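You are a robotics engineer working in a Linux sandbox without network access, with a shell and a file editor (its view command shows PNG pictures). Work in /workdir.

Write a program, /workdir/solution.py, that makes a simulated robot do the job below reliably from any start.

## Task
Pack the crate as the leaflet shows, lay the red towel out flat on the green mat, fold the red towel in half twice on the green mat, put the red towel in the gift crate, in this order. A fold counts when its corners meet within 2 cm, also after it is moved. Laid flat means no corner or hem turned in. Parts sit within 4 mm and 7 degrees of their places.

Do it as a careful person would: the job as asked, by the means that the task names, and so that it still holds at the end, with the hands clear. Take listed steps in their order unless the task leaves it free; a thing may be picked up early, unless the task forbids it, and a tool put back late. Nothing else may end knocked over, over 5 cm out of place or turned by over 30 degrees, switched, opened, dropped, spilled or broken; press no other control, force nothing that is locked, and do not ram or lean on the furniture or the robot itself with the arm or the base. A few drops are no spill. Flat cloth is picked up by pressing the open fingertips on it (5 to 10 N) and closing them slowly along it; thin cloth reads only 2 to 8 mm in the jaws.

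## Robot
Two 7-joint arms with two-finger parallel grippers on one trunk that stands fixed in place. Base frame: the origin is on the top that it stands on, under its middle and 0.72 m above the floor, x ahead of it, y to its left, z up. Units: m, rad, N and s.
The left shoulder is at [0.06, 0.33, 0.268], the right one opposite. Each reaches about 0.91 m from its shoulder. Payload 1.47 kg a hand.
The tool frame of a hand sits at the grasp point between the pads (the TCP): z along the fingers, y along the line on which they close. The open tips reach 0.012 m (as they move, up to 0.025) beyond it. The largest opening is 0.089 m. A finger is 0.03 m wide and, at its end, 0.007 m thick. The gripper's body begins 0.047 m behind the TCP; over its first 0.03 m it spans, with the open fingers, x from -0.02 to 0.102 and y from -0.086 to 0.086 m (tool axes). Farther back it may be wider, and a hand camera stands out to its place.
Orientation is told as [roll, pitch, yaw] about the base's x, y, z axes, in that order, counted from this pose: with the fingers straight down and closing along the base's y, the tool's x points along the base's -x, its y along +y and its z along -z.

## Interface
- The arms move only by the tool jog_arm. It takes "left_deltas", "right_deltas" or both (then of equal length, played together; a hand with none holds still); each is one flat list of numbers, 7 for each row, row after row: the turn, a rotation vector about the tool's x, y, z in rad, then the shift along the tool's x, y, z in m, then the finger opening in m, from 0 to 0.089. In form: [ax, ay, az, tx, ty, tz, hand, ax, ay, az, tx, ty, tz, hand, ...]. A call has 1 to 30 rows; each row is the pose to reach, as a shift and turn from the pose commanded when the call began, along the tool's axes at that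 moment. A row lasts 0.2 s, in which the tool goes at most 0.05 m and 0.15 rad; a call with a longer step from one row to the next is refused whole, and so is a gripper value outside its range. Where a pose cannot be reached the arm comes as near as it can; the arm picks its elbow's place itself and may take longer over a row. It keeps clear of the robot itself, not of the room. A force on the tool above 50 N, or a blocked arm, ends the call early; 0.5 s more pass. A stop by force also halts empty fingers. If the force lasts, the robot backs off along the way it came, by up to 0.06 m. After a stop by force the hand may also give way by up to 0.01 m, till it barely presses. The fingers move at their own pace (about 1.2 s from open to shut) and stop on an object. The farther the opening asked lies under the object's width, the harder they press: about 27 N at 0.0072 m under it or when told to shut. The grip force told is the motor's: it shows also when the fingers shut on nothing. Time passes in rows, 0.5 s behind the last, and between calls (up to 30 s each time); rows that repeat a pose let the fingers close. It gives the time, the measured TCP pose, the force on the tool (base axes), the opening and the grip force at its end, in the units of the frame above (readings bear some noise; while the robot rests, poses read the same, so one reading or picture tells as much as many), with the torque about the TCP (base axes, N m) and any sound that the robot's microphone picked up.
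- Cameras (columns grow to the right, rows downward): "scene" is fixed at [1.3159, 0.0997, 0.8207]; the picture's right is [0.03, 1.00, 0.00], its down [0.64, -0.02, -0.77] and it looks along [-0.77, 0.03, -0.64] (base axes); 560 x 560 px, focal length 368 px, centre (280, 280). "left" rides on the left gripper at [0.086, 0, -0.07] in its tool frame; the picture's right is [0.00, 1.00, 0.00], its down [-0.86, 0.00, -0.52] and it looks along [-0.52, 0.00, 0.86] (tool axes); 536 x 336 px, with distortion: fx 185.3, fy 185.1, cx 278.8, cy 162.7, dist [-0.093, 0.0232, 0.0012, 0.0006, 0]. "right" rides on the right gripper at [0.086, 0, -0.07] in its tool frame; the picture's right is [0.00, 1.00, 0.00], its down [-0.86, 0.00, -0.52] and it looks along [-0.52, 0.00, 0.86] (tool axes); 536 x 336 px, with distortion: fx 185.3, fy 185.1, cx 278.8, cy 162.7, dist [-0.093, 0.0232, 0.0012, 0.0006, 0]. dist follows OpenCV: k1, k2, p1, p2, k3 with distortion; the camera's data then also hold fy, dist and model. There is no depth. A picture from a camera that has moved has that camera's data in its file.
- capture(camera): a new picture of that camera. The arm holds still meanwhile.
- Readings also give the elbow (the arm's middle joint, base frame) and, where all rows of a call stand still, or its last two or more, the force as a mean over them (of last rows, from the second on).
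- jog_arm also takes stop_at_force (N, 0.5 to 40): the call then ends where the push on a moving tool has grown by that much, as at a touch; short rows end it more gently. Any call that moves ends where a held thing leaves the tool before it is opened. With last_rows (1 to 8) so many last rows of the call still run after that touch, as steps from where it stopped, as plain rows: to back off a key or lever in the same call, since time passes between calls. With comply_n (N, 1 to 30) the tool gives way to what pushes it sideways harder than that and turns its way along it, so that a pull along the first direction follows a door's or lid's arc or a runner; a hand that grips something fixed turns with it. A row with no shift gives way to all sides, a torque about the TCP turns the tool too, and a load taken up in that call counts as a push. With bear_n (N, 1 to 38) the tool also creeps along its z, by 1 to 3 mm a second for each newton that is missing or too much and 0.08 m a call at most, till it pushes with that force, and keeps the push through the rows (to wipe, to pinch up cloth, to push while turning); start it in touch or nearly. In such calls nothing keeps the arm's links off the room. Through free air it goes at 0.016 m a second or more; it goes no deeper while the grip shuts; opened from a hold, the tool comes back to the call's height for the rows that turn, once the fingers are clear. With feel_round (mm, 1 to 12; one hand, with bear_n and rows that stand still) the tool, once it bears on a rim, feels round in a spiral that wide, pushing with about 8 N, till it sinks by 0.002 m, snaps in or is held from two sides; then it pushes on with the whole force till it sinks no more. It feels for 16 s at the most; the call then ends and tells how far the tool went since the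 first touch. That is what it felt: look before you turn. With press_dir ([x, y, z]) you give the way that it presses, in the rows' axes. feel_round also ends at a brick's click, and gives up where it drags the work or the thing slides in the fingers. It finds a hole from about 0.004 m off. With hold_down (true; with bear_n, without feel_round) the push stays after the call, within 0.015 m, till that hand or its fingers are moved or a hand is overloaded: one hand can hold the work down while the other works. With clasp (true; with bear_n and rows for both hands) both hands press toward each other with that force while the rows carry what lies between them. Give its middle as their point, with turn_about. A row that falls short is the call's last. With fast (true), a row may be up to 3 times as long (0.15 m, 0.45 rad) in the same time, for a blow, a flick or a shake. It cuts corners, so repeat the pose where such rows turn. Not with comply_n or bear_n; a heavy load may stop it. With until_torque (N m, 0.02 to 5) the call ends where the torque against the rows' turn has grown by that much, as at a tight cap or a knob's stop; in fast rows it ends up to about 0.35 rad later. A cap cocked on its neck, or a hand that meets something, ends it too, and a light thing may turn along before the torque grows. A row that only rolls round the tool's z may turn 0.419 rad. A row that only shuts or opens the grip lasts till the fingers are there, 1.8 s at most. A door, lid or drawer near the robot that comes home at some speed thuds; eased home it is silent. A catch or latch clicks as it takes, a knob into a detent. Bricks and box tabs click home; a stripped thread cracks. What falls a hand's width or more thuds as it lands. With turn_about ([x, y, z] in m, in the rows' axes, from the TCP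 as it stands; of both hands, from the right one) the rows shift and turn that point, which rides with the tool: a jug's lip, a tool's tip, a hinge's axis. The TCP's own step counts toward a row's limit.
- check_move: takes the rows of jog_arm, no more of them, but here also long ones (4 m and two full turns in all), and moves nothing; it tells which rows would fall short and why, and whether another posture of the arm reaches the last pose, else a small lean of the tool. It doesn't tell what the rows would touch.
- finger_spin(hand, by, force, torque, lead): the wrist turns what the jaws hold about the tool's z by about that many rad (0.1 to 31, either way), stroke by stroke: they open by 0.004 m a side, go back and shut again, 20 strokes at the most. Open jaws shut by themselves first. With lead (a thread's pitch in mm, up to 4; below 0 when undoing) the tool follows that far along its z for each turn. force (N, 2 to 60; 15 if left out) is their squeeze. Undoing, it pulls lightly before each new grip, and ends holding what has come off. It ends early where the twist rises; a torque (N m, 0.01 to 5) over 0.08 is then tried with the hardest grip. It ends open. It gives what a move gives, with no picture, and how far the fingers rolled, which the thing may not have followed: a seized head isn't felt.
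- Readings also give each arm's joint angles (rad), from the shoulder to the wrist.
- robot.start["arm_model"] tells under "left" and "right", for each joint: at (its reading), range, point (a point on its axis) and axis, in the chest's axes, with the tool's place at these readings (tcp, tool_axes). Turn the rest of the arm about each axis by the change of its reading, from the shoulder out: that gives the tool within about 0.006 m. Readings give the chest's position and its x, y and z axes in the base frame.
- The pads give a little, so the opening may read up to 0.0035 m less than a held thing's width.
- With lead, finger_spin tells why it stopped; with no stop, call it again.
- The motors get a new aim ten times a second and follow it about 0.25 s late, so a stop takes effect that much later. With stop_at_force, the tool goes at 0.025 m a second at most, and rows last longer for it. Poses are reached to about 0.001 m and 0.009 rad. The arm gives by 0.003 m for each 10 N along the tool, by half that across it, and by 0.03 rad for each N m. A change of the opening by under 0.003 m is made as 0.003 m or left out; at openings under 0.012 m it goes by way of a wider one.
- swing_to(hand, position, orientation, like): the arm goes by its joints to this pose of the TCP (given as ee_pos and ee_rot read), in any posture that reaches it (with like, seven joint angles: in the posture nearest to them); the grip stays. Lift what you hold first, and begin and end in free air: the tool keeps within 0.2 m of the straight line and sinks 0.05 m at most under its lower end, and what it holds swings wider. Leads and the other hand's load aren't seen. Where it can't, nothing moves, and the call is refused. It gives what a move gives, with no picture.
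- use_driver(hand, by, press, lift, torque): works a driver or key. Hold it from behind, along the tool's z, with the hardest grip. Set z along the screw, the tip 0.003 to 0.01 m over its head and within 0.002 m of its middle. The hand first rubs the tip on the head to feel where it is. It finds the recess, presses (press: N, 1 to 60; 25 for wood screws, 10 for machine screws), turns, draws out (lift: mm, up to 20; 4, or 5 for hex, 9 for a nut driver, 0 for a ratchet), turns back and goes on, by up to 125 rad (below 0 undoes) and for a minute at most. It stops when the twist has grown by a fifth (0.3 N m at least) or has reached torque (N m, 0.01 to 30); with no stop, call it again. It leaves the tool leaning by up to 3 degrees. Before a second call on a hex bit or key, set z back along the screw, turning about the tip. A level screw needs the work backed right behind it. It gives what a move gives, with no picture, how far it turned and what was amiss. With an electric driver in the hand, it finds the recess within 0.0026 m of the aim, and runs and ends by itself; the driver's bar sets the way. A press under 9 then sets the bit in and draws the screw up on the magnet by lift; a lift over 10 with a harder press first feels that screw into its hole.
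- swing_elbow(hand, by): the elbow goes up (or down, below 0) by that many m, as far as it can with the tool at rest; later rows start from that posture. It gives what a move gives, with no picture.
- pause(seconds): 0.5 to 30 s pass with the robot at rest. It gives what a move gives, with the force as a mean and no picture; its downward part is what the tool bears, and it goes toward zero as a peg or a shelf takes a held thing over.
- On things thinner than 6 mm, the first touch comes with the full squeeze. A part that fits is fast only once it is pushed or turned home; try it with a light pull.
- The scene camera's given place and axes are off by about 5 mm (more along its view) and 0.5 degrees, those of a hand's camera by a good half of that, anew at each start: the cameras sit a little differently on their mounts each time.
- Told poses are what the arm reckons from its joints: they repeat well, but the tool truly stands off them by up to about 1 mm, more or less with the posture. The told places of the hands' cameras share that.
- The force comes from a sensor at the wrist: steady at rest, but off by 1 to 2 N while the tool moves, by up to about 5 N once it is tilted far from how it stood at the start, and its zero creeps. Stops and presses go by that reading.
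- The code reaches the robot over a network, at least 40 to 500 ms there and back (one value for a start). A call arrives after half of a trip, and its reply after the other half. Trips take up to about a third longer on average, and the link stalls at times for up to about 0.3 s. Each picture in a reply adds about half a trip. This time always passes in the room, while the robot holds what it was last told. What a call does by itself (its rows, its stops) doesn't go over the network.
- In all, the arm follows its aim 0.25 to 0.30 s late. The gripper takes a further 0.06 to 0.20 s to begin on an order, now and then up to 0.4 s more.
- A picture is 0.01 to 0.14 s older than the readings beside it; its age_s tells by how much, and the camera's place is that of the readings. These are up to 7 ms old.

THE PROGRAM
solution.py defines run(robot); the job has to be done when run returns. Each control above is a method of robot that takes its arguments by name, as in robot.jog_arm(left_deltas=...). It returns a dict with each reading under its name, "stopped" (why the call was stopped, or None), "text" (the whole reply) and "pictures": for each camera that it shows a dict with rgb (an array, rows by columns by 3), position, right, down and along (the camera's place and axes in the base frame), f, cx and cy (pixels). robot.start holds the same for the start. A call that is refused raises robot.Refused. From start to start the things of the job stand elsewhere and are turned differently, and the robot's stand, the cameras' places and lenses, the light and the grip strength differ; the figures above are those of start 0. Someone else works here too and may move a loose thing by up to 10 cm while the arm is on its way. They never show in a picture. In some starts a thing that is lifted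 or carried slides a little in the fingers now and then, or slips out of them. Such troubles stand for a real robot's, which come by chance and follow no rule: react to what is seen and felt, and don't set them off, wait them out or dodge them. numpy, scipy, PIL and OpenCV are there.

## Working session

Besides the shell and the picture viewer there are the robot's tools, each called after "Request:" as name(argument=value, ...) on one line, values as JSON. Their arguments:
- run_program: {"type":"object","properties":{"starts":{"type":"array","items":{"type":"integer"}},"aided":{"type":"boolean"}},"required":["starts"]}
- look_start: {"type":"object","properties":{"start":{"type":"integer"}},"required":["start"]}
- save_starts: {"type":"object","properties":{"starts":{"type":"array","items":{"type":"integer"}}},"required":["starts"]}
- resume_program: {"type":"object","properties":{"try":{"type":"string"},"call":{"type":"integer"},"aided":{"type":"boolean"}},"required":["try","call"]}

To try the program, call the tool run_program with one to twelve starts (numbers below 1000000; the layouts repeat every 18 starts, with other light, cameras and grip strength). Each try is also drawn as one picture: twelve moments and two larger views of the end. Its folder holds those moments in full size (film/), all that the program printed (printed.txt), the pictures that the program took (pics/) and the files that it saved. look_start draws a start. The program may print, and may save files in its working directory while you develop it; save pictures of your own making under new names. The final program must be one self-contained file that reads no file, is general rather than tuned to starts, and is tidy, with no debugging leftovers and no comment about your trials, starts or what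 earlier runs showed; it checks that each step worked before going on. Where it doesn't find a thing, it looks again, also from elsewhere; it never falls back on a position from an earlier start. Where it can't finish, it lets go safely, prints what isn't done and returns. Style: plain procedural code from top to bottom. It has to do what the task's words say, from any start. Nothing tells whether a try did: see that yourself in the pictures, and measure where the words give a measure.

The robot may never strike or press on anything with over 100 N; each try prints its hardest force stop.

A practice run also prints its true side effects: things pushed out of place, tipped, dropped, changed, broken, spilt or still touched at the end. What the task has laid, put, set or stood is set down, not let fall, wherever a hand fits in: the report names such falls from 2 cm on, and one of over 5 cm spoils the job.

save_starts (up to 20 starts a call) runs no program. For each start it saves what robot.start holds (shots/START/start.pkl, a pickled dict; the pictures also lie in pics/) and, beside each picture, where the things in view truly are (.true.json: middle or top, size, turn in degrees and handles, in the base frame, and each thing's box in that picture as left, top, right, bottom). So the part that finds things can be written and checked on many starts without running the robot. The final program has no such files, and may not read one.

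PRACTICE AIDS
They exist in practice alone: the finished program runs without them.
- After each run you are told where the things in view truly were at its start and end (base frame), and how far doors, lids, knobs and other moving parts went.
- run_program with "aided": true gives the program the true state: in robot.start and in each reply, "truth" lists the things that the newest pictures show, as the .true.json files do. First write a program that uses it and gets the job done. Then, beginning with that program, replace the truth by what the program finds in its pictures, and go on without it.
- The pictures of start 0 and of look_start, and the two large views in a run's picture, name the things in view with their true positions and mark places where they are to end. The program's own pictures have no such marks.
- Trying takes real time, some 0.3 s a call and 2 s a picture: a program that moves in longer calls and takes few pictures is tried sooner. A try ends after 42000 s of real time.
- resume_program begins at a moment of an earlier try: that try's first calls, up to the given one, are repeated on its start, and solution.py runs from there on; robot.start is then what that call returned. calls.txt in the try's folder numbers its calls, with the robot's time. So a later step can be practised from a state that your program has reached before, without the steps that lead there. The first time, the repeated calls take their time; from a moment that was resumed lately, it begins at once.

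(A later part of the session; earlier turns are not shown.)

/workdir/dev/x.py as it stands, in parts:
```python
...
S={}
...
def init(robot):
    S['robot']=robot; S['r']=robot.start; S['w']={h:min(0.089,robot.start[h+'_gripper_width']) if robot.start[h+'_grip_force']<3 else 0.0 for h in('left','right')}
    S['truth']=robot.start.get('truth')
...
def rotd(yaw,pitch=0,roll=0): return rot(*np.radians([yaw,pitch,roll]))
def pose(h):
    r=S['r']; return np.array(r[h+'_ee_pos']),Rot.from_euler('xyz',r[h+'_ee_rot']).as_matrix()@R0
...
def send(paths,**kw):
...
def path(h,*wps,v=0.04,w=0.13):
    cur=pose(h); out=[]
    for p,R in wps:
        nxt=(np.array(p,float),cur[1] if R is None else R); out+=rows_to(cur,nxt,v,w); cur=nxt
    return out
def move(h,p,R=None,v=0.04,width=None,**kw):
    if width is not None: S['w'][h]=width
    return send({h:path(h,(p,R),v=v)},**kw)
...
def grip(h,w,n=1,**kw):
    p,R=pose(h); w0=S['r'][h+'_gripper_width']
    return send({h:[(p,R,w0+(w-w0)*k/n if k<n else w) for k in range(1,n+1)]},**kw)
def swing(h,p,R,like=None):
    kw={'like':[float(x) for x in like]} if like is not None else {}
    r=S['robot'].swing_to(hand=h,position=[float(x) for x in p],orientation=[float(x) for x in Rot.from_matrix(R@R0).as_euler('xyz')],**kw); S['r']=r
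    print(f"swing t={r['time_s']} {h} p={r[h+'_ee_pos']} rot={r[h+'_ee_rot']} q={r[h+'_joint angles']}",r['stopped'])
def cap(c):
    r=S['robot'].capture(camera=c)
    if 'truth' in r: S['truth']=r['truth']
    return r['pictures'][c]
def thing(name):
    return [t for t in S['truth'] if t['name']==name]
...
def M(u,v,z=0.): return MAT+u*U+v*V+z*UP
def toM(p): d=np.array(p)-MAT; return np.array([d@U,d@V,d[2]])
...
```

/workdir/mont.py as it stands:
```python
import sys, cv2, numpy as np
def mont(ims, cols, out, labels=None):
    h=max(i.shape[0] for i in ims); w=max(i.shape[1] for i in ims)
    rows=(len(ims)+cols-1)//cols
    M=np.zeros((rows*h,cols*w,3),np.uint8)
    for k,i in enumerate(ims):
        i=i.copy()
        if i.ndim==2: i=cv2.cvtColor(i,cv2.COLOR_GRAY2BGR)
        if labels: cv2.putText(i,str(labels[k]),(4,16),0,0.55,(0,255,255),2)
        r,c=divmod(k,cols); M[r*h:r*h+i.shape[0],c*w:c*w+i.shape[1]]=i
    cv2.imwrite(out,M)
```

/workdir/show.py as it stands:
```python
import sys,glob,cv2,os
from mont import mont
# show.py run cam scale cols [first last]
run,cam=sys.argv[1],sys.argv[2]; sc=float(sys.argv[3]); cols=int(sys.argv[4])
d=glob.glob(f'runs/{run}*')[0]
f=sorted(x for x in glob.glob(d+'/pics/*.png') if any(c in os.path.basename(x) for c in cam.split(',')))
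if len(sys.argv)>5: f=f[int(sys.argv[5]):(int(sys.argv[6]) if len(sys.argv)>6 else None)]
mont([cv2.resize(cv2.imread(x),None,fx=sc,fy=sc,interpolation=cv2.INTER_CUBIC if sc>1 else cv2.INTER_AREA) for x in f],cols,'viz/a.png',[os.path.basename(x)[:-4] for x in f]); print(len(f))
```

Request:
resume_program(try="005_start0", call=27, aided=true)

```text
start 0: the program ran to its end; ended at 83 s after 20 calls; force stops 0; side effects: gc towel is still touched; picture: runs/006_start0/film.png
truly, at the start (base frame, m): long divider middle [0.544, 0.057, 0.031], turned -135.0 degrees; short divider middle [0.47, 0.067, 0.031], turned -135.0 degrees; short divider middle [0.428, 0.11, 0.031], turned -135.0 degrees; greeting board middle [0.527, 0.166, 0.049], turned 135.0 degrees; tea tin middle [0.68, 0.007, 0.035], turned -120.0 degrees; candle tin middle [0.754, 0.131, 0.031], turned 161.0 degrees; cocoa tin middle [0.668, 0.228, 0.033], turned 122.0 degrees; red towel middle [0.336, 0.376, 0.029], its own corners [[0.353, 0.35, 0.004], [0.265, 0.429, 0.004], [0.355, 0.317, 0.061], [0.426, 0.28, 0.004]], 21% lying open; green mat top [0.29, 0.368, 0.003], turned 135.0 degrees; gift crate top [0.064, 0.686, 0.005], turned 135.0 degrees; gift crate leaflet middle [0.383, -0.143, 0.133], turned 133.0 degrees
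truly, at the end (base frame, m): long divider middle [0.544, 0.057, 0.031], turned -135.0 degrees; short divider middle [0.47, 0.067, 0.031], turned -135.0 degrees; short divider middle [0.428, 0.11, 0.031], turned -135.0 degrees; greeting board middle [0.527, 0.166, 0.049], turned 135.0 degrees; tea tin middle [0.68, 0.007, 0.035], turned -120.0 degrees; candle tin middle [0.754, 0.131, 0.031], turned 161.0 degrees; cocoa tin middle [0.668, 0.228, 0.033], turned 122.0 degrees; red towel middle [0.4, 0.239, 0.31], its own corners [[0.424, 0.297, 0.286], [0.337, 0.285, 0.317], [0.383, 0.226, 0.162], [0.41, 0.254, 0.149]], 13% lying open; green mat top [0.29, 0.368, 0.003], turned 135.0 degrees; gift crate top [0.064, 0.686, 0.005], turned 135.0 degrees; gift crate leaflet middle [0.383, -0.143, 0.133], turned 133.0 degrees
s': [[0.385, 0.255, 0.285], [0.47, 0.266, 0.321], [0.409, 0.336, 0.166], [0.394, 0.284, 0.152]], 'lies_open': 0.14}
t=67.3 (6.1) right p=[0.4501, -0.2999, 0.4196] rot=[-0.003, 0.002, 1.051] F=[0.4, 0.3, 0.4] w=0.0888 g=0.0 q=[-0.606, -0.302, 0.543, 1.747, 0.152, 1.653, 2.021] 
t=70.3 (5.8) right p=[0.4212, 0.0501, 0.3307] rot=[0.011, -1.046, 1.56] F=[1.4, 1.2, 0.6] w=0.0888 g=0.1 q=[-0.159, -0.229, 0.641, 2.241, 1.375, 1.014, 1.304] 
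TOWEL {'centre': [0.399, 0.302, 0.313], 'corners': [[0.312, 0.335, 0.266], [0.396, 0.239, 0.301], [0.478, 0.27, 0.27], [0.436, 0.354, 0.212]], 'top_z': 0.485, 'own_corners': [[0.391, 0.242, 0.286], [0.47, 0.271, 0.32], [0.413, 0.314, 0.165], [0.385, 0.284, 0.152]], 'lies_open': 0.13}
t=73.2 (5.1) left p=[0.3999, 0.2695, 0.501] rot=[0.004, 0.0, -2.358] F=[0.3, 0.1, -0.3] w=0.0016 g=27.0 q=[-0.234, -0.298, 0.295, 1.524, 0.093, 1.901, 0.862] 
TOWEL {'centre': [0.421, 0.295, 0.314], 'corners': [[0.391, 0.383, 0.267], [0.37, 0.261, 0.287], [0.448, 0.215, 0.269], [0.483, 0.299, 0.212]], 'top_z': 0.486, 'own_corners': [[0.37, 0.261, 0.287], [0.445, 0.222, 0.318], [0.437, 0.29, 0.166], [0.397, 0.297, 0.153]], 'lies_open': 0.13}
t=76.2 (6.0) left p=[0.3998, 0.2702, 0.4994] rot=[-0.004, 0.0, 3.14] F=[0.0, 0.0, -0.3] w=0.0016 g=27.0 q=[-0.108, -0.29, 0.208, 1.527, 0.059, 1.897, 0.108] 
TOWEL {'centre': [0.433, 0.274, 0.312], 'corners': [[0.424, 0.348, 0.249], [0.389, 0.202, 0.266], [0.477, 0.231, 0.21], [0.479, 0.355, 0.266]], 'top_z': 0.484, 'own_corners': [[0.373, 0.291, 0.285], [0.393, 0.209, 0.316], [0.44, 0.26, 0.164], [0.419, 0.295, 0.151]], 'lies_open': 0.13}
t=79.2 (5.9) left p=[0.4003, 0.27, 0.4999] rot=[-0.001, -0.004, 2.359] F=[-0.2, 0.0, -0.3] w=0.0016 g=27.5 q=[0.01, -0.279, 0.122, 1.522, 0.031, 1.899, -0.642] 
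TOWEL {'centre': [0.426, 0.249, 0.312], 'corners': [[0.4, 0.306, 0.287], [0.344, 0.235, 0.266], [0.425, 0.187, 0.21], [0.518, 0.27, 0.266]], 'top_z': 0.485, 'own_corners': [[0.4, 0.306, 0.287], [0.351, 0.236, 0.316], [0.421, 0.233, 0.163], [0.432, 0.271, 0.151]], 'lies_open': 0.13}
t=82.1 (5.9) left p=[0.4003, 0.2701, 0.4992] rot=[0.003, 0.0, 1.569] F=[-0.1, 0.0, -0.3] w=0.0016 g=26.6 q=[0.126, -0.279, 0.035, 1.525, 0.01, 1.897, -1.408] 
TOWEL {'centre': [0.404, 0.237, 0.31], 'corners': [[0.34, 0.29, 0.265], [0.359, 0.193, 0.208], [0.483, 0.189, 0.263], [0.431, 0.299, 0.288]], 'top_z': 0.484, 'own_corners': [[0.431, 0.299, 0.288], [0.344, 0.285, 0.315], [0.388, 0.23, 0.162], [0.421, 0.248, 0.149]], 'lies_open': 0.13}
```

```bash
cd /workdir && head -12 runs/006_start0/printed.txt | cut -c1-400; python3 show.py 006 left,right 1 3 -9
```

```text
TOWEL {'centre': [0.287, 0.395, 0.01], 'corners': [[0.191, 0.513, 0.004], [0.345, 0.253, 0.018], [0.424, 0.362, 0.016], [0.248, 0.57, 0.006]], 'top_z': 0.031, 'own_corners': [[0.342, 0.269, 0.004], [0.375, 0.336, 0.004], [0.191, 0.513, 0.004], [0.331, 0.377, 0.013]], 'lies_open': 0.41}
t=50.2 (1.6) left p=[0.3368, 0.2803, 0.0897] rot=[-0.003, 0.002, -1.574] F=[-0.3, 0.1, 0.2] w=0.0396 g=0.0 q=[-0.288, -0.452, 0.529, 2.868, 0.346, 0.705, 1.494] 
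t=51.5 (1.8) left p=[0.3373, 0.281, 0.0351] rot=[0.0, 0.0, -1.567] F=[-0.1, 0.2, 0.5] w=0.0396 g=0.1 q=[-0.351, -0.211, 0.602, 2.908, 0.29, 0.424, 1.55] 
t=58.2 (24.1) left p=[0.3384, 0.2807, 0.0304] rot=[0.005, -0.004, -1.567] F=[-1.0, 0.5, 6.1] w=0.0016 g=27.0 q=[-0.358, -0.185, 0.606, 2.911, 0.283, 0.391, 1.553] 
t=60.4 (4.8) left p=[0.337, 0.2811, 0.128] rot=[0.003, -0.005, -1.567] F=[-0.2, -0.2, -0.2] w=0.0016 g=27.0 q=[-0.278, -0.579, 0.48, 2.824, 0.342, 0.869, 1.482] 
TOWEL {'centre': [0.292, 0.386, 0.032], 'corners': [[0.197, 0.515, 0.004], [0.281, 0.261, 0.006], [0.407, 0.347, 0.019], [0.254, 0.554, 0.019]], 'top_z': 0.113, 'own_corners': [[0.351, 0.256, 0.004], [0.374, 0.334, 0.005], [0.197, 0.515, 0.004], [0.335, 0.37, 0.079]], 'lies_open': 0.35}
t=64.0 (8.3) left p=[0.4003, 0.2701, 0.5001] rot=[0.002, -0.005, -1.567] F=[-0.5, 0.1, -0.1] w=0.0016 g=26.7 q=[-0.372, -0.314, 0.387, 1.525, 0.129, 1.902, 1.616] 
TOWEL {'centre': [0.401, 0.304, 0.314], 'corners': [[0.313, 0.328, 0.265], [0.389, 0.25, 0.3], [0.484, 0.278, 0.265], [0.414, 0.381, 0.221]], 'top_z': 0.485, 'own_corners': [[0.385, 0.255, 0.285], [0.47, 0.266, 0.321], [0.409, 0.336, 0.166], [0.394, 0.284, 0.152]], 'lies_open': 0.14}
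t=67.3 (6.1) right p=[0.4501, -0.2999, 0.4196] rot=[-0.003, 0.002, 1.051] F=[0.4, 0.3, 0.4] w=0.0888 g=0.0 q=[-0.606, -0.302, 0.543, 1.747, 0.152, 1.653, 2.021] 
t=70.3 (5.8) right p=[0.4212, 0.0501, 0.3307] rot=[0.011, -1.046, 1.56] F=[1.4, 1.2, 0.6] w=0.0888 g=0.1 q=[-0.159, -0.229, 0.641, 2.241, 1.375, 1.014, 1.304] 
TOWEL {'centre': [0.399, 0.302, 0.313], 'corners': [[0.312, 0.335, 0.266], [0.396, 0.239, 0.301], [0.478, 0.27, 0.27], [0.436, 0.354, 0.212]], 'top_z': 0.485, 'own_corners': [[0.391, 0.242, 0.286], [0.47, 0.271, 0.32], [0.413, 0.314, 0.165], [0.385, 0.284, 0.152]], 'lies_open': 0.13}
t=73.2 (5.1) left p=[0.3999, 0.2695, 0.501] rot=[0.004, 0.0, -2.358] F=[0.3, 0.1, -0.3] w=0.0016 g=27.0 q=[-0.234, -0.298, 0.295, 1.524, 0.093, 1.901, 0.862] 
9
```

View /workdir/viz/a.png

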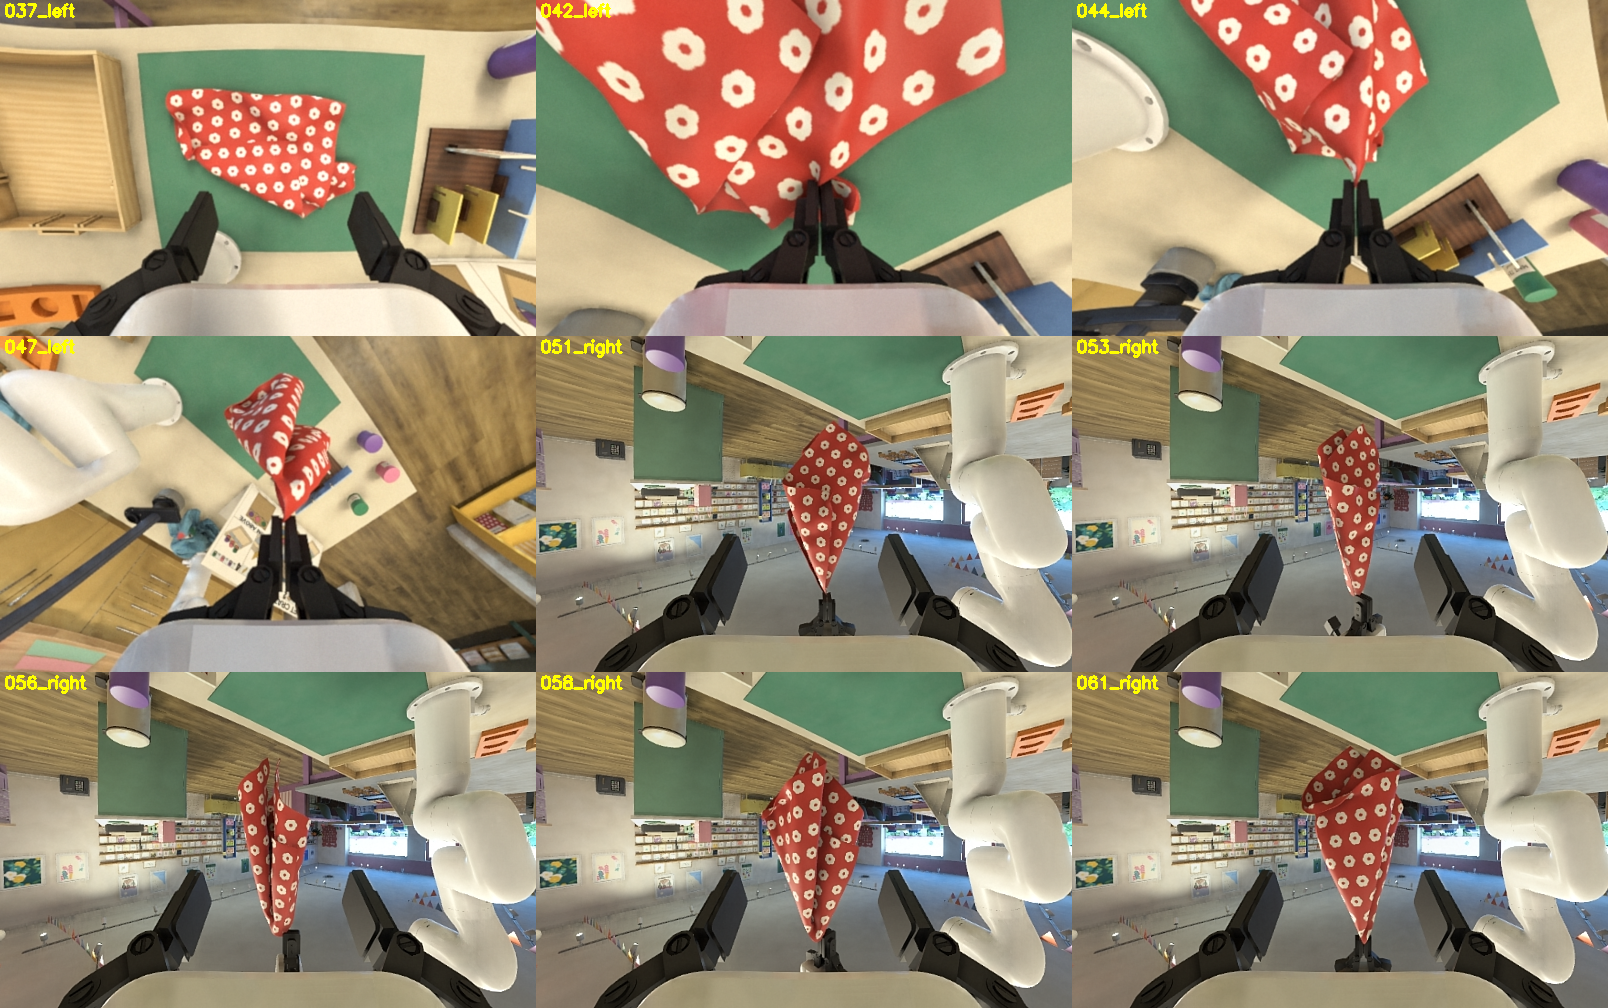

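```bash
cd /workdir && cat > solution.py <<'E'
import sys; sys.path.insert(0,'/workdir')
from dev.x import *
def chk(h,wps):
    p0,Rc=pose(h); out=[]
    for p,R in wps: out+=list(Rot.from_matrix(Rc.T@R).as_rotvec())+list(Rc.T@(p-p0))+[0.04]
    return S['robot'].check_move(**{h+'_deltas':[float(x) for x in out]})['text']
def run(robot):
    init(robot)
    move('left',M(0.15,0.1,0.2),rotd(-135),width=0.04)
    for v in (-0.06,-0.09,-0.11):
      for t in (20,30,45,60):
        print(v,t,chk('left',[(M(0.15,0.05,0.1),rotd(-135,-t)),(M(0.15,v,0.025),rotd(-135,-t))])[:300])
    move('left',M(0.15,0.05,0.12),rotd(-135,-40))
    move('left',M(0.15,-0.09,0.12),rotd(-135,-40));cap('scene')
    move('left',M(0.15,-0.09,0.04),rotd(-135,-40));cap('scene');cap('left')
    move('left',M(0.15,0.05,0.2),rotd(-135,-20))
    move('left',M(0.2,0.15,0.3),rotd(-135,0))
    move('right',[0.4,-0.35,0.45],rotd(60))
    move('right',M(-0.2,-0.1,0.4),rotd(135))
    move('right',M(-0.2,-0.1,0.15),rotd(135));cap('scene')
    for z in (0.2,0.12,0.08,0.04):
        move('right',M(-0.19,0.10,z),Rot.from_rotvec(-np.radians(35)*U).as_matrix()@rotd(135),stop_at_force=8);cap('scene'); print(S['r']['right_elbow'],toM(S['r']['right_elbow']))
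    cap('left')
E
```

```text
(no output)
```

Request:
run_program(starts=[4])

```text
start 4: the program ran to its end; ended at 31 s after 34 calls; force stops 0; side effects: none; picture: runs/007_start4/film.png
truly, at the start (base frame, m): long divider middle [0.544, 0.056, 0.031], turned -135.0 degrees; short divider middle [0.47, 0.067, 0.031], turned -135.0 degrees; short divider middle [0.428, 0.11, 0.031], turned -135.0 degrees; greeting board middle [0.527, 0.166, 0.049], turned 135.0 degrees; tea tin middle [0.633, 0.214, 0.035], turned 68.0 degrees; candle tin middle [0.66, 0.045, 0.031], turned -8.0 degrees; cocoa tin middle [0.594, 0.297, 0.033], turned 142.0 degrees; red towel middle [0.341, 0.31, 0.024], its own corners [[0.371, 0.285, 0.006], [0.25, 0.334, 0.004], [0.396, 0.256, 0.041], [0.481, 0.24, 0.004]], 23% lying open; green mat top [0.29, 0.368, 0.003], turned 135.0 degrees; gift crate top [0.064, 0.686, 0.005], turned 135.0 degrees; gift crate leaflet middle [0.378, -0.112, 0.133], turned 135.0 degrees
truly, at the end (base frame, m): long divider middle [0.544, 0.056, 0.031], turned -135.0 degrees; short divider middle [0.47, 0.067, 0.031], turned -135.0 degrees; short divider middle [0.428, 0.11, 0.031], turned -135.0 degrees; greeting board middle [0.527, 0.166, 0.049], turned 135.0 degrees; tea tin middle [0.633, 0.214, 0.035], turned 68.0 degrees; candle tin middle [0.66, 0.045, 0.031], turned -8.0 degrees; cocoa tin middle [0.594, 0.297, 0.033], turned 142.0 degrees; red towel middle [0.341, 0.31, 0.024], its own corners [[0.371, 0.285, 0.006], [0.25, 0.334, 0.004], [0.396, 0.256, 0.041], [0.481, 0.24, 0.004]], 23% lying open; green mat top [0.29, 0.368, 0.003], turned 135.0 degrees; gift crate top [0.064, 0.686, 0.005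], turned 135.0 degrees; gift crate leaflet middle [0.378, -0.112, 0.133], turned 135.0 degrees; gift crate middle [0.032, 0.654, 0.021], turned 135.0 degrees
 w=0.0399 g=0.0 q=[-0.658, -0.471, -0.155, 2.527, -0.072, 1.435, 0.024] 
t=17.2 (1.1) left p=[0.2536, 0.6154, 0.303] rot=[0.002, 0.002, -2.358] F=[0.1, -0.3, -0.1] w=0.0399 g=0.1 q=[-0.712, -0.471, -0.213, 2.262, -0.098, 1.34, -0.096] 
t=20.6 (2.3) right p=[0.4015, -0.3497, 0.4489] rot=[0.0, -0.007, 1.049] F=[0.3, -0.3, -0.2] w=0.0888 g=0.1 q=[2.208, -1.311, -0.51, 1.611, -1.021, 2.548, -3.06] 
t=22.9 (1.8) right p=[0.3796, -0.11, 0.4262] rot=[0.003, 0.001, 1.667] F=[0.3, -0.2, 0.1] w=0.0888 g=0.0 q=[3.06, -1.424, -0.454, 1.553, -1.271, 2.672, -3.058] ['right hand out of reach, approached as far as the arm can: row 7 (row 7: joint 1, 7 at its end (1 is at the shoulder); short by 0.032 m and 0.087 rad)']
t=23.9 (0.7) right p=[0.3773, -0.1036, 0.4191] rot=[0.0, 0.0, 1.677] F=[0.3, -0.1, -0.1] w=0.0888 g=0.1 q=[3.063, -1.442, -0.466, 1.58, -1.272, 2.658, -3.058] ['right hand out of reach, approached as far as the arm can: row 1 (row 1: joint 1, 7 at its end (1 is at the shoulder); short by 0.029 m and 0.052 rad)']
t=25.3 (0.7) right p=[0.3766, -0.1021, 0.4174] rot=[0.002, 0.0, 1.677] F=[0.3, -0.2, -0.1] w=0.0888 g=0.0 q=[3.063, -1.445, -0.468, 1.585, -1.271, 2.655, -3.054] ['right hand out of reach, approached as far as the arm can: row 1 (row 1: joint 1, 7 at its end (1 is at the shoulder); short by 0.038 m and 0.07 rad)']
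[0.346, -0.3281, 0.3511] [-0.5318 -0.4526  0.3481]
t=26.7 (0.8) right p=[0.3773, -0.0993, 0.4145] rot=[0.002, 0.0, 1.679] F=[0.1, -0.1, 0.1] w=0.0888 g=0.1 q=[3.065, -1.452, -0.475, 1.59, -1.276, 2.648, -3.054] ['right hand out of reach, approached as far as the arm can: row 1 (row 1: joint 1, 7 at its end (1 is at the shoulder); short by 0.036 m and 0.07 rad)']
[0.346, -0.3279, 0.3489] [-0.5317 -0.4525  0.3459]
t=28.2 (0.8) right p=[0.3764, -0.0972, 0.4126] rot=[-0.009, -0.007, 1.686] F=[0.2, -0.2, 0.0] w=0.0888 g=0.1 q=[3.065, -1.461, -0.473, 1.609, -1.283, 2.641, -3.061] ['right hand out of reach, approached as far as the arm can: row 1 (row 1: joint 1, 7 at its end (1 is at the shoulder); short by 0.035 m and 0.052 rad)']
[0.3469, -0.3281, 0.3469] [-0.5325 -0.452   0.3439]
t=29.6 (0.8) right p=[0.3758, -0.0951, 0.4099] rot=[-0.01, -0.005, 1.688] F=[0.2, -0.2, 0.0] w=0.0888 g=0.1 q=[3.065, -1.468, -0.478, 1.62, -1.285, 2.635, -3.058] ['right hand out of reach, approached as far as the arm can: row 1 (row 1: joint 1, 7 at its end (1 is at the shoulder); short by 0.036 m and 0.052 rad)']
[0.348, -0.3281, 0.3442] [-0.5332 -0.4512  0.3412]
```

```bash
cd /workdir && head -20 runs/007_start4/printed.txt | cut -c1-420; python3 show.py 007 scene 0.9 3 1 4
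```

```text
t=4.5 (3.0) left p=[0.2539, 0.5446, 0.2027] rot=[0.0, -0.004, -2.361] F=[0.3, -0.2, -0.1] w=0.0399 g=0.0 q=[-0.693, -0.62, -0.129, 2.66, -0.086, 1.101, 0.021] 
-0.06 20 every row is in reach
-0.06 30 every row is in reach
-0.06 45 every row is in reach
-0.06 60 every row is in reach
-0.09 20 every row is in reach
-0.09 30 every row is in reach
-0.09 45 every row is in reach
-0.09 60 left hand would fall short: row 2 (row 2: the arm would meet the robot's body; short by 0.006 m and 0.0 rad; another posture of the arm reaches the last pose)
-0.11 20 left hand would fall short: row 2 (row 2: the arm would meet the robot's body; short by 0.018 m and 0.0 rad; no clear posture reaches the last pose from here)
-0.11 30 left hand would fall short: row 2 (row 2: the arm would meet the robot's body; short by 0.019 m and 0.0 rad; no clear posture reaches the last pose from here)
-0.11 45 left hand would fall short: row 2 (row 2: the arm would meet the robot's body; short by 0.029 m and 0.0 rad; no clear posture reaches the last pose from here)
-0.11 60 left hand would fall short: row 2 (row 2: the arm would meet the robot's body; short by 0.03 m and 0.0 rad; no clear posture reaches the last pose from here)
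t=9.8 (1.3) left p=[0.2199, 0.5101, 0.1233] rot=[-0.004, -0.693, -2.352] F=[0.2, 0.0, 0.2] w=0.0399 g=0.0 q=[-0.661, -0.007, -0.159, 2.403, -0.024, 1.436, -0.021] 
t=11.6 (1.2) left p=[0.1206, 0.4101, 0.1223] rot=[0.004, -0.698, -2.358] F=[0.4, 0.1, 0.4] w=0.0399 g=0.2 q=[-0.688, -0.51, -0.162, 2.868, -0.087, 1.48, 0.024] 
t=13.0 (0.8) left p=[0.1208, 0.4096, 0.1052] rot=[0.004, -0.7, -2.358] F=[0.1, 0.0, 0.1] w=0.0399 g=0.1 q=[-0.684, -0.452, -0.169, 2.889, -0.089, 1.403, 0.021] ["left hand out of reach, approached as far as the arm can: row 1 (row 1: the arm would meet the robot's body; short by 0.021 m and 0.0 rad)"]
t=15.6 (1.3) left p=[0.2191, 0.5099, 0.2023] rot=[-0.002, -0.352, -2.356] F=[0.1, -0.1, -0.3] w=0.0399 g=0.0 q=[-0.658, -0.471, -0.155, 2.527, -0.072, 1.435, 0.024] 
t=17.2 (1.1) left p=[0.2536, 0.6154, 0.303] rot=[0.002, 0.002, -2.358] F=[0.1, -0.3, -0.1] w=0.0399 g=0.1 q=[-0.712, -0.471, -0.213, 2.262, -0.098, 1.34, -0.096] 
t=20.6 (2.3) right p=[0.4015, -0.3497, 0.4489] rot=[0.0, -0.007, 1.049] F=[0.3, -0.3, -0.2] w=0.0888 g=0.1 q=[2.208, -1.311, -0.51, 1.611, -1.021, 2.548, -3.06] 
t=22.9 (1.8) right p=[0.3796, -0.11, 0.4262] rot=[0.003, 0.001, 1.667] F=[0.3, -0.2, 0.1] w=0.0888 g=0.0 q=[3.06, -1.424, -0.454, 1.553, -1.271, 2.672, -3.058] ['right hand out of reach, approached as far as the arm can: row 7 (row 7: joint 1, 7 at its end (1 is at the shoulder); short by 0.032 m and 0.087 rad)']
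3
```

View /workdir/viz/a.png

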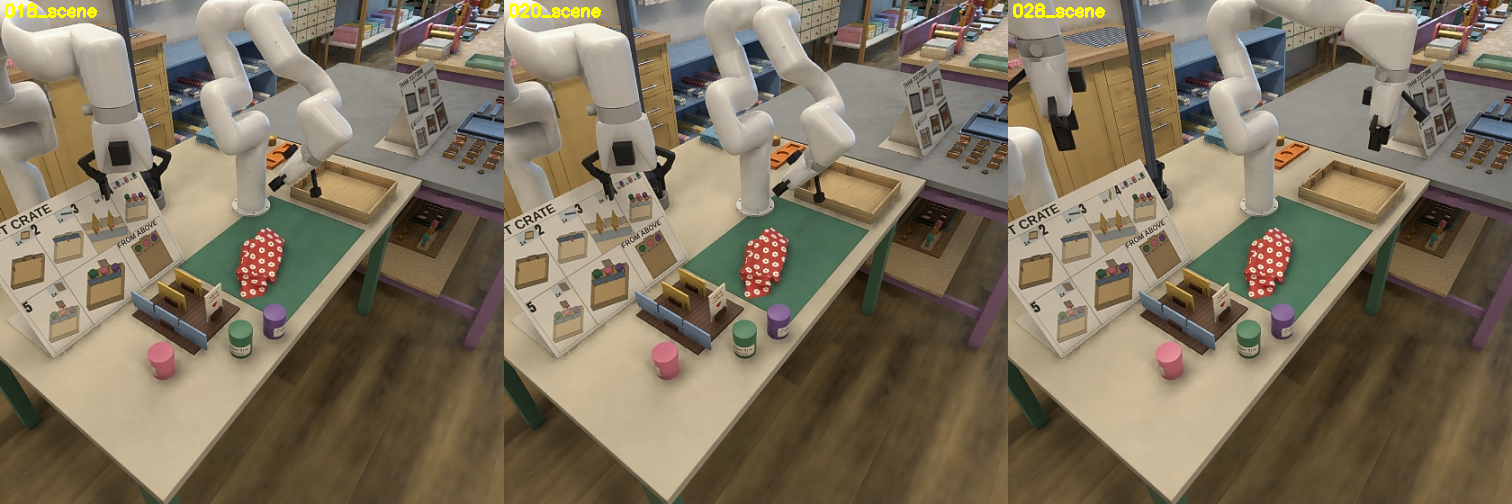

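```bash
cd /workdir && cat > dev/kin.py <<'E'
import numpy as np, cv2
UP=np.array([0,0,1.]); R0=np.diag([-1.,1,-1])
ARM={}
def turn(v): return cv2.Rodrigues(np.asarray(v,float))[0]
def rotvec(R):
    from scipy.spatial.transform import Rotation
    return Rotation.from_matrix(R).as_rotvec()
def load_arms(start):
    chest=np.array(start['chest position'])
    for h in('left','right'):
        m=start['arm_model'][h]
        ARM[h]=dict(at=np.array(m['at']),rng=np.array(m['range']),pt=np.array(m['point'])+chest,ax=np.array([a/np.linalg.norm(a) for a in np.array(m['axis'])]),
                    tcp=np.array(m['tcp'])+chest,R=np.array(m['tool_axes']).T)
def fk(h,q):
    m=ARM[h]; R=np.eye(3); t=np.zeros(3); P=np.empty((7,3)); A=np.empty((7,3))
    for i in range(7):
        P[i]=R@m['pt'][i]+t; A[i]=R@m['ax'][i]
        R=R@turn(m['ax'][i]*(q[i]-m['at'][i])); t=P[i]-R@m['pt'][i]
    return R@m['tcp']+t,R@m['R'],P,A
def ik(h,p,R,q,keep=1.0,iters=40):
    m=ARM[h]; q=np.array(q,float)
    for _ in range(iters):
        t,Rt,P,A=fk(h,q)
        e=np.r_[p-t,0.3*cv2.Rodrigues(R@Rt.T)[0].ravel(),-0.02*keep*q[2]]
        J=np.vstack([np.cross(A,t-P).T,0.3*A.T,[0,0,0.02*keep,0,0,0,0]])
        d=np.linalg.solve(J.T@J+1e-4*np.eye(7),J.T@e)
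        q+=d*min(1,0.4/np.abs(d).max()) if np.abs(d).max()>0 else 0
        q[:6]=np.clip(q[:6],m['rng'][:6,0]+.02,m['rng'][:6,1]-.02)
        if np.abs(d).max()<2e-3: break
    return q,np.linalg.norm(e[:6])
def posture(h,p,R):
    s=ARM[h]['pt'][0]; w=p-0.247*R[:,2]-s
    head=np.arctan2(w[1],w[0]); sg=np.sign(ARM[h]['ax'][0,2])
    q=np.array([sg*head,0.0,0,1.9,0,1.2,0])
    Rt=fk(h,q)[1]; A=fk(h,q)[3]
    x=R[:,0]-np.dot(R[:,0],A[6])*A[6]
    q[6]=np.arctan2(np.cross(Rt[:,0],x)@A[6],Rt[:,0]@x)
    q,e=ik(h,p,R,q)
    q[6]=(q[6]+np.pi)%(2*np.pi)-np.pi
    return q,e
E
python3 -c "
import pickle,time
from dev.kin import *
from dev.x import *
st=pickle.load(open('shots/0/start.pkl','rb')); load_arms(st)
print(fk('left',[-0.737, 0.726, 1.278, 1.845, -0.387, 1.194, 1.449])[:2], 'want [0.5191, 0.1193, 0.1607]'); print(Rot.from_euler('xyz',[-0.002, -0.345, -2.354]).as_matrix()@R0)
print(fk('right',[3.06, -1.424, -0.454, 1.553, -1.271, 2.672, -3.058])[0],'want [0.3796, -0.11, 0.4262]')
t=time.time()
for p,R in [([0.2997,0.6,0.25],rotd(45)),([0.1997, 0.4895, 0.0437],rotd(-135)),(M(.15,-.09,.025),rotd(-135,-20)),([0.783,0.156,0.05],rotd(180,0)),([0.783,0.156,0.05],rotd(170,-15))]:
    print(posture('left',np.array(p),R))
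print(posture('right',np.array([0.42,0.05,0.33]),rotd(90,-60)),time.time()-t)
q=np.zeros(7)
for h in ('left','right'):
  print(fk(h,q))
"

```

```text
(array([0.5191, 0.1193, 0.1606]), array([[ 0.6631,  0.7086, -0.2412],
       [ 0.6672, -0.7056, -0.2387],
       [-0.3393, -0.0026, -0.9407]])) want [0.5191, 0.1193, 0.1607]
[[ 0.664   0.7082 -0.24  ]
 [ 0.6669 -0.706  -0.2383]
 [-0.3382 -0.0019 -0.9411]]
[ 0.3795 -0.1097  0.4259] want [0.3796, -0.11, 0.4262]
(array([-0.8446, -0.3821,  0.    ,  2.3542,  0.0002,  1.1694,  3.0824]), np.float64(2.145438669078261e-06))
(array([-0.8515, -0.5345,  0.    ,  3.1391,  0.0002,  0.5306, -0.0661]), np.float64(0.004243946978458619))
(array([-0.8714, -0.6805, -0.0001,  3.1391, -0.0362,  0.941 , -0.0594]), np.float64(0.05693410583647728))
(array([ 0.2363,  1.2912, -0.    ,  0.509 ,  0.0001,  1.3356,  0.2362]), np.float64(0.023572312721500514))
(array([0.2305, 1.3163, 0.0018, 0.4392, 0.0124, 1.5929, 0.0566]), np.float64(0.08146988821895411))
(array([ 0.5508, -0.1841, -0.0009,  2.255 ,  1.2788,  0.8802,  1.3272]), np.float64(5.812239473993236e-06)) 0.02281022071838379
(array([-0.0409,  0.33  ,  1.1502]), array([[-1.    ,  0.0001,  0.    ],
       [-0.0001, -1.    ,  0.0001],
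       [ 0.    ,  0.0001,  1.    ]]), array([[ 0.06  ,  0.33  ,  0.2678],
       [ 0.06  ,  0.33  ,  0.2678],
       [ 0.06  ,  0.33  ,  0.5609],
       [ 0.1125,  0.33  ,  0.5609],
       [ 0.035 ,  0.3301,  0.9034],
       [ 0.035 ,  0.3301,  0.9034],
       [-0.0409,  0.3301,  1.0004]]), array([[ 0.    ,  0.    , -1.    ],
       [-0.0001,  1.    ,  0.    ],
       [-0.0001,  0.    , -1.    ],
       [ 0.    ,  1.    , -0.    ],
       [-0.0001, -0.0001, -1.    ],
       [-0.0001,  1.    , -0.    ],
       [-0.    , -0.0001, -1.    ]]))
(array([-0.041 , -0.33  ,  1.1502]), array([[-1.    , -0.0001,  0.    ],
       [ 0.0001, -1.    , -0.    ],
       [ 0.    , -0.    ,  1.    ]]), array([[ 0.06  , -0.33  ,  0.2678],
       [ 0.06  , -0.33  ,  0.2678],
       [ 0.06  , -0.3299,  0.5608],
       [ 0.1125, -0.33  ,  0.5609],
       [ 0.035 , -0.33  ,  0.9033],
       [ 0.035 , -0.33  ,  0.9033],
       [-0.041 , -0.33  ,  1.0004]]), array([[ 0.    ,  0.    ,  1.    ],
       [ 0.0001,  1.    ,  0.    ],
       [-0.    , -0.    ,  1.    ],
       [ 0.0001,  1.    ,  0.0001],
       [ 0.    ,  0.    ,  1.    ],
       [ 0.    ,  1.    ,  0.    ],
       [ 0.    , -0.    ,  1.    ]]))
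```

```bash
cd /workdir && cat >> dev/x.py <<'E'
from dev.kin import load_arms,posture,fk,ik,turn
def ori(yaw,lean=0,toward=0):
    "degrees; fingers point `lean` off the vertical, toward base heading `toward`"
    t=np.radians(toward)
    return turn(np.radians(lean)*np.array([np.sin(t),-np.cos(t),0]))@rotd(yaw)
def sw(h,p,R):
    load_arms(S['robot'].start) if 'arm_model' in S['robot'].start else load_arms(__import__('pickle').load(open('/workdir/shots/0/start.pkl','rb')))
    q,e=posture(h,np.array(p,float),R); print('posture',q,round(e,4))
    swing(h,p,R,q)
def uvz(t): print('corners uvz',np.array([toM(c) for c in t['own_corners']]).round(3).tolist(),t['lies_open'],'top',t['top_z'])
def towel(c='scene'):
    cap(c); t=thing('red towel')
    if t: uvz(t[0]); S['t']=t[0]; return t[0]
    print('no towel'); return S.get('t')
def look(z=0.17):
    sw('left',M(0,0.0,z+0.03),rotd(-135,20)); 
    if S['w']['left']<0.08: grip('left',0.089)
    return towel('left')
def pinch(h,p,R,w=0.04,f=7,n=8,sw_=True):
    p=np.array(p); 
    if sw_: sw(h,[p[0],p[1],0.10],R)
    move(h,[p[0],p[1],0.032],R,width=w)
    q,R=pose(h)
    send({h:[(q,R,w)]*4+[(q,R,w*(1-k/n)) for k in range(1,n+1)]},bear_n=f)
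E
cat > solution.py <<'E'
import sys; sys.path.insert(0,'/workdir')
from dev.x import *
def run(robot):
    init(robot)
    sw('right',[0.3,-0.3,0.45],rotd(170))
    t=look(); k=np.array(t['own_corners'][3]); c=np.array(t['centre'])
    d=c-k; d[2]=0; d/=np.linalg.norm(d)
    yaw=np.degrees(np.arctan2(-d[1],-d[0]))
    pinch('left',k+0.012*d,rotd(yaw+180)); cap('left')
    p,R=pose('left')
    move('left',p+[0,0,0.1]); towel('left')
    move('left',M(-0.17,-0.02,0.50)); towel('scene');cap('left')
    move('left',M(-0.17,-0.04,0.45),v=0.02); 
    move('left',M(0.15,0.12,0.25),v=0.025); towel('scene');cap('left')
    sw('right',M(-0.17,-0.1,0.3),rotd(225,20)); towel('right')
E
```

```text
(no output)
```

Request:
run_program(starts=[0], aided=true)

```text
start 0: the program ran to its end; ended at 40 s after 18 calls; force stops 0; side effects: gc towel is still touched; picture: runs/008_start0/film.png
truly, at the start (base frame, m): long divider middle [0.544, 0.057, 0.031], turned -135.0 degrees; short divider middle [0.47, 0.067, 0.031], turned -135.0 degrees; short divider middle [0.428, 0.11, 0.031], turned -135.0 degrees; greeting board middle [0.527, 0.166, 0.049], turned 135.0 degrees; tea tin middle [0.68, 0.007, 0.035], turned -120.0 degrees; candle tin middle [0.754, 0.131, 0.031], turned 161.0 degrees; cocoa tin middle [0.668, 0.228, 0.033], turned 122.0 degrees; red towel middle [0.336, 0.376, 0.029], its own corners [[0.353, 0.35, 0.004], [0.265, 0.429, 0.004], [0.355, 0.317, 0.061], [0.426, 0.28, 0.004]], 21% lying open; green mat top [0.29, 0.368, 0.003], turned 135.0 degrees; gift crate top [0.064, 0.686, 0.005], turned 135.0 degrees; gift crate leaflet middle [0.383, -0.143, 0.133], turned 133.0 degrees
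truly, at the end (base frame, m): long divider middle [0.544, 0.057, 0.031], turned -135.0 degrees; short divider middle [0.47, 0.067, 0.031], turned -135.0 degrees; short divider middle [0.428, 0.11, 0.031], turned -135.0 degrees; greeting board middle [0.527, 0.166, 0.049], turned 135.0 degrees; tea tin middle [0.68, 0.007, 0.035], turned -120.0 degrees; candle tin middle [0.754, 0.131, 0.031], turned 161.0 degrees; cocoa tin middle [0.668, 0.228, 0.033], turned 122.0 degrees; red towel middle [0.321, 0.446, 0.058], its own corners [[0.266, 0.438, 0.012], [0.421, 0.272, 0.004], [0.329, 0.321, 0.005], [0.274, 0.552, 0.242]], 40% lying open; green mat top [0.29, 0.368, 0.003], turned 135.0 degrees; gift crate top [0.064, 0.686, 0.005], turned 135.0 degrees; gift crate middle [0.032, 0.654, 0.021], turned 135.0 degrees; gift crate leaflet middle [0.383, -0.143, 0.133], turned 133.0 degrees
posture [ 0.1242 -0.6769 -0.      1.9723 -0.0001  1.8462  0.2988] 0.0
swing t=3.7 right p=[0.3, -0.2997, 0.4499] rot=[-0.003, 0.004, 2.966] q=[0.094, -0.682, 0.014, 1.977, 0.012, 1.841, 0.286] None
posture [ 0.0712 -1.1968  0.0001  3.0009 -0.2908  1.1205  0.9554] 0.0
swing t=6.7 left p=[0.2895, 0.3681, 0.2028] rot=[0.0, 0.354, -2.355] q=[0.052, -1.204, 0.023, 3.007, -0.271, 1.115, 0.942] None
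corners uvz [[-0.057, 0.032, 0.001], [0.061, 0.025, 0.001], [-0.082, 0.01, 0.058], [-0.158, 0.034, 0.001]] 0.21 top 0.073
posture [ 0.1148 -0.1459  0.      2.6109  0.0001  0.6766 -0.7028] 0.0005
swing t=10.2 left p=[0.4179, 0.2884, 0.0996] rot=[0.0, -0.002, 2.321] q=[0.134, -0.143, -0.019, 2.611, -0.007, 0.675, -0.698] None
t=12.2 (3.2) left p=[0.4179, 0.2891, 0.0323] rot=[0.0, -0.002, 2.33] F=[0.2, 0.1, 0.4] w=0.0405 g=0.1 q=[0.134, 0.061, -0.019, 2.648, 0.0, 0.435, -0.695] 
t=21.9 (34.0) left p=[0.4196, 0.2885, 0.0292] rot=[-0.009, 0.003, 2.323] F=[0.3, 0.4, 6.5] w=0.0055 g=3.4 q=[0.134, 0.072, -0.017, 2.649, -0.007, 0.412, -0.695] 
t=24.0 (4.8) left p=[0.4177, 0.2898, 0.1257] rot=[0.0, 0.005, 2.323] F=[-0.4, -0.2, 0.0] w=0.0021 g=27.3 q=[0.127, -0.213, -0.017, 2.588, 0.0, 0.763, -0.709] 
corners uvz [[-0.056, 0.033, 0.007], [0.061, 0.025, 0.001], [-0.097, 0.039, 0.047], [-0.156, 0.035, 0.11]] 0.23 top 0.113
t=27.5 (8.7) left p=[0.3967, 0.2329, 0.5036] rot=[0.002, 0.005, 2.323] F=[-0.3, 0.1, -0.2] w=0.0021 g=26.9 q=[0.18, -0.26, 0.073, 1.496, 0.024, 1.901, -0.56] 
corners uvz [[-0.185, -0.02, 0.218], [-0.144, 0.047, 0.028], [-0.13, -0.068, 0.12], [-0.181, -0.02, 0.487]] 0.15 top 0.49
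t=30.3 (4.2) left p=[0.3823, 0.2194, 0.4525] rot=[0.0, 0.007, 2.323] F=[-0.3, -0.1, -0.1] w=0.0021 g=26.7 q=[0.194, -0.38, 0.096, 1.763, 0.038, 1.751, -0.529] 
t=34.8 (13.9) left p=[0.2666, 0.5593, 0.2546] rot=[-0.002, 0.003, 2.332] F=[0.0, 0.1, 0.0] w=0.0021 g=26.7 q=[-0.056, -0.737, -0.618, 2.468, -0.41, 1.328, -1.248] 
corners uvz [[0.066, 0.033, 0.009], [-0.161, 0.025, 0.001], [-0.061, -0.006, 0.002], [0.141, 0.119, 0.238]] 0.4 top 0.241
posture [ 1.1017  0.0887 -0.0006  1.8308 -0.1367  0.8936  0.3837] 0.0002
swing t=39.0 right p=[0.3398, 0.1768, 0.3031] rot=[0.0, 0.349, -2.362] q=[0.974, 0.089, 0.134, 1.831, -0.155, 0.895, 0.401] None
corners uvz [[0.066, 0.033, 0.009], [-0.161, 0.025, 0.001], [-0.061, -0.006, 0.002], [0.141, 0.119, 0.239]] 0.4 top 0.242
```

```bash
cd /workdir && python3 show.py 008 left,right,scene 0.95 3 3
```

```text
8
```

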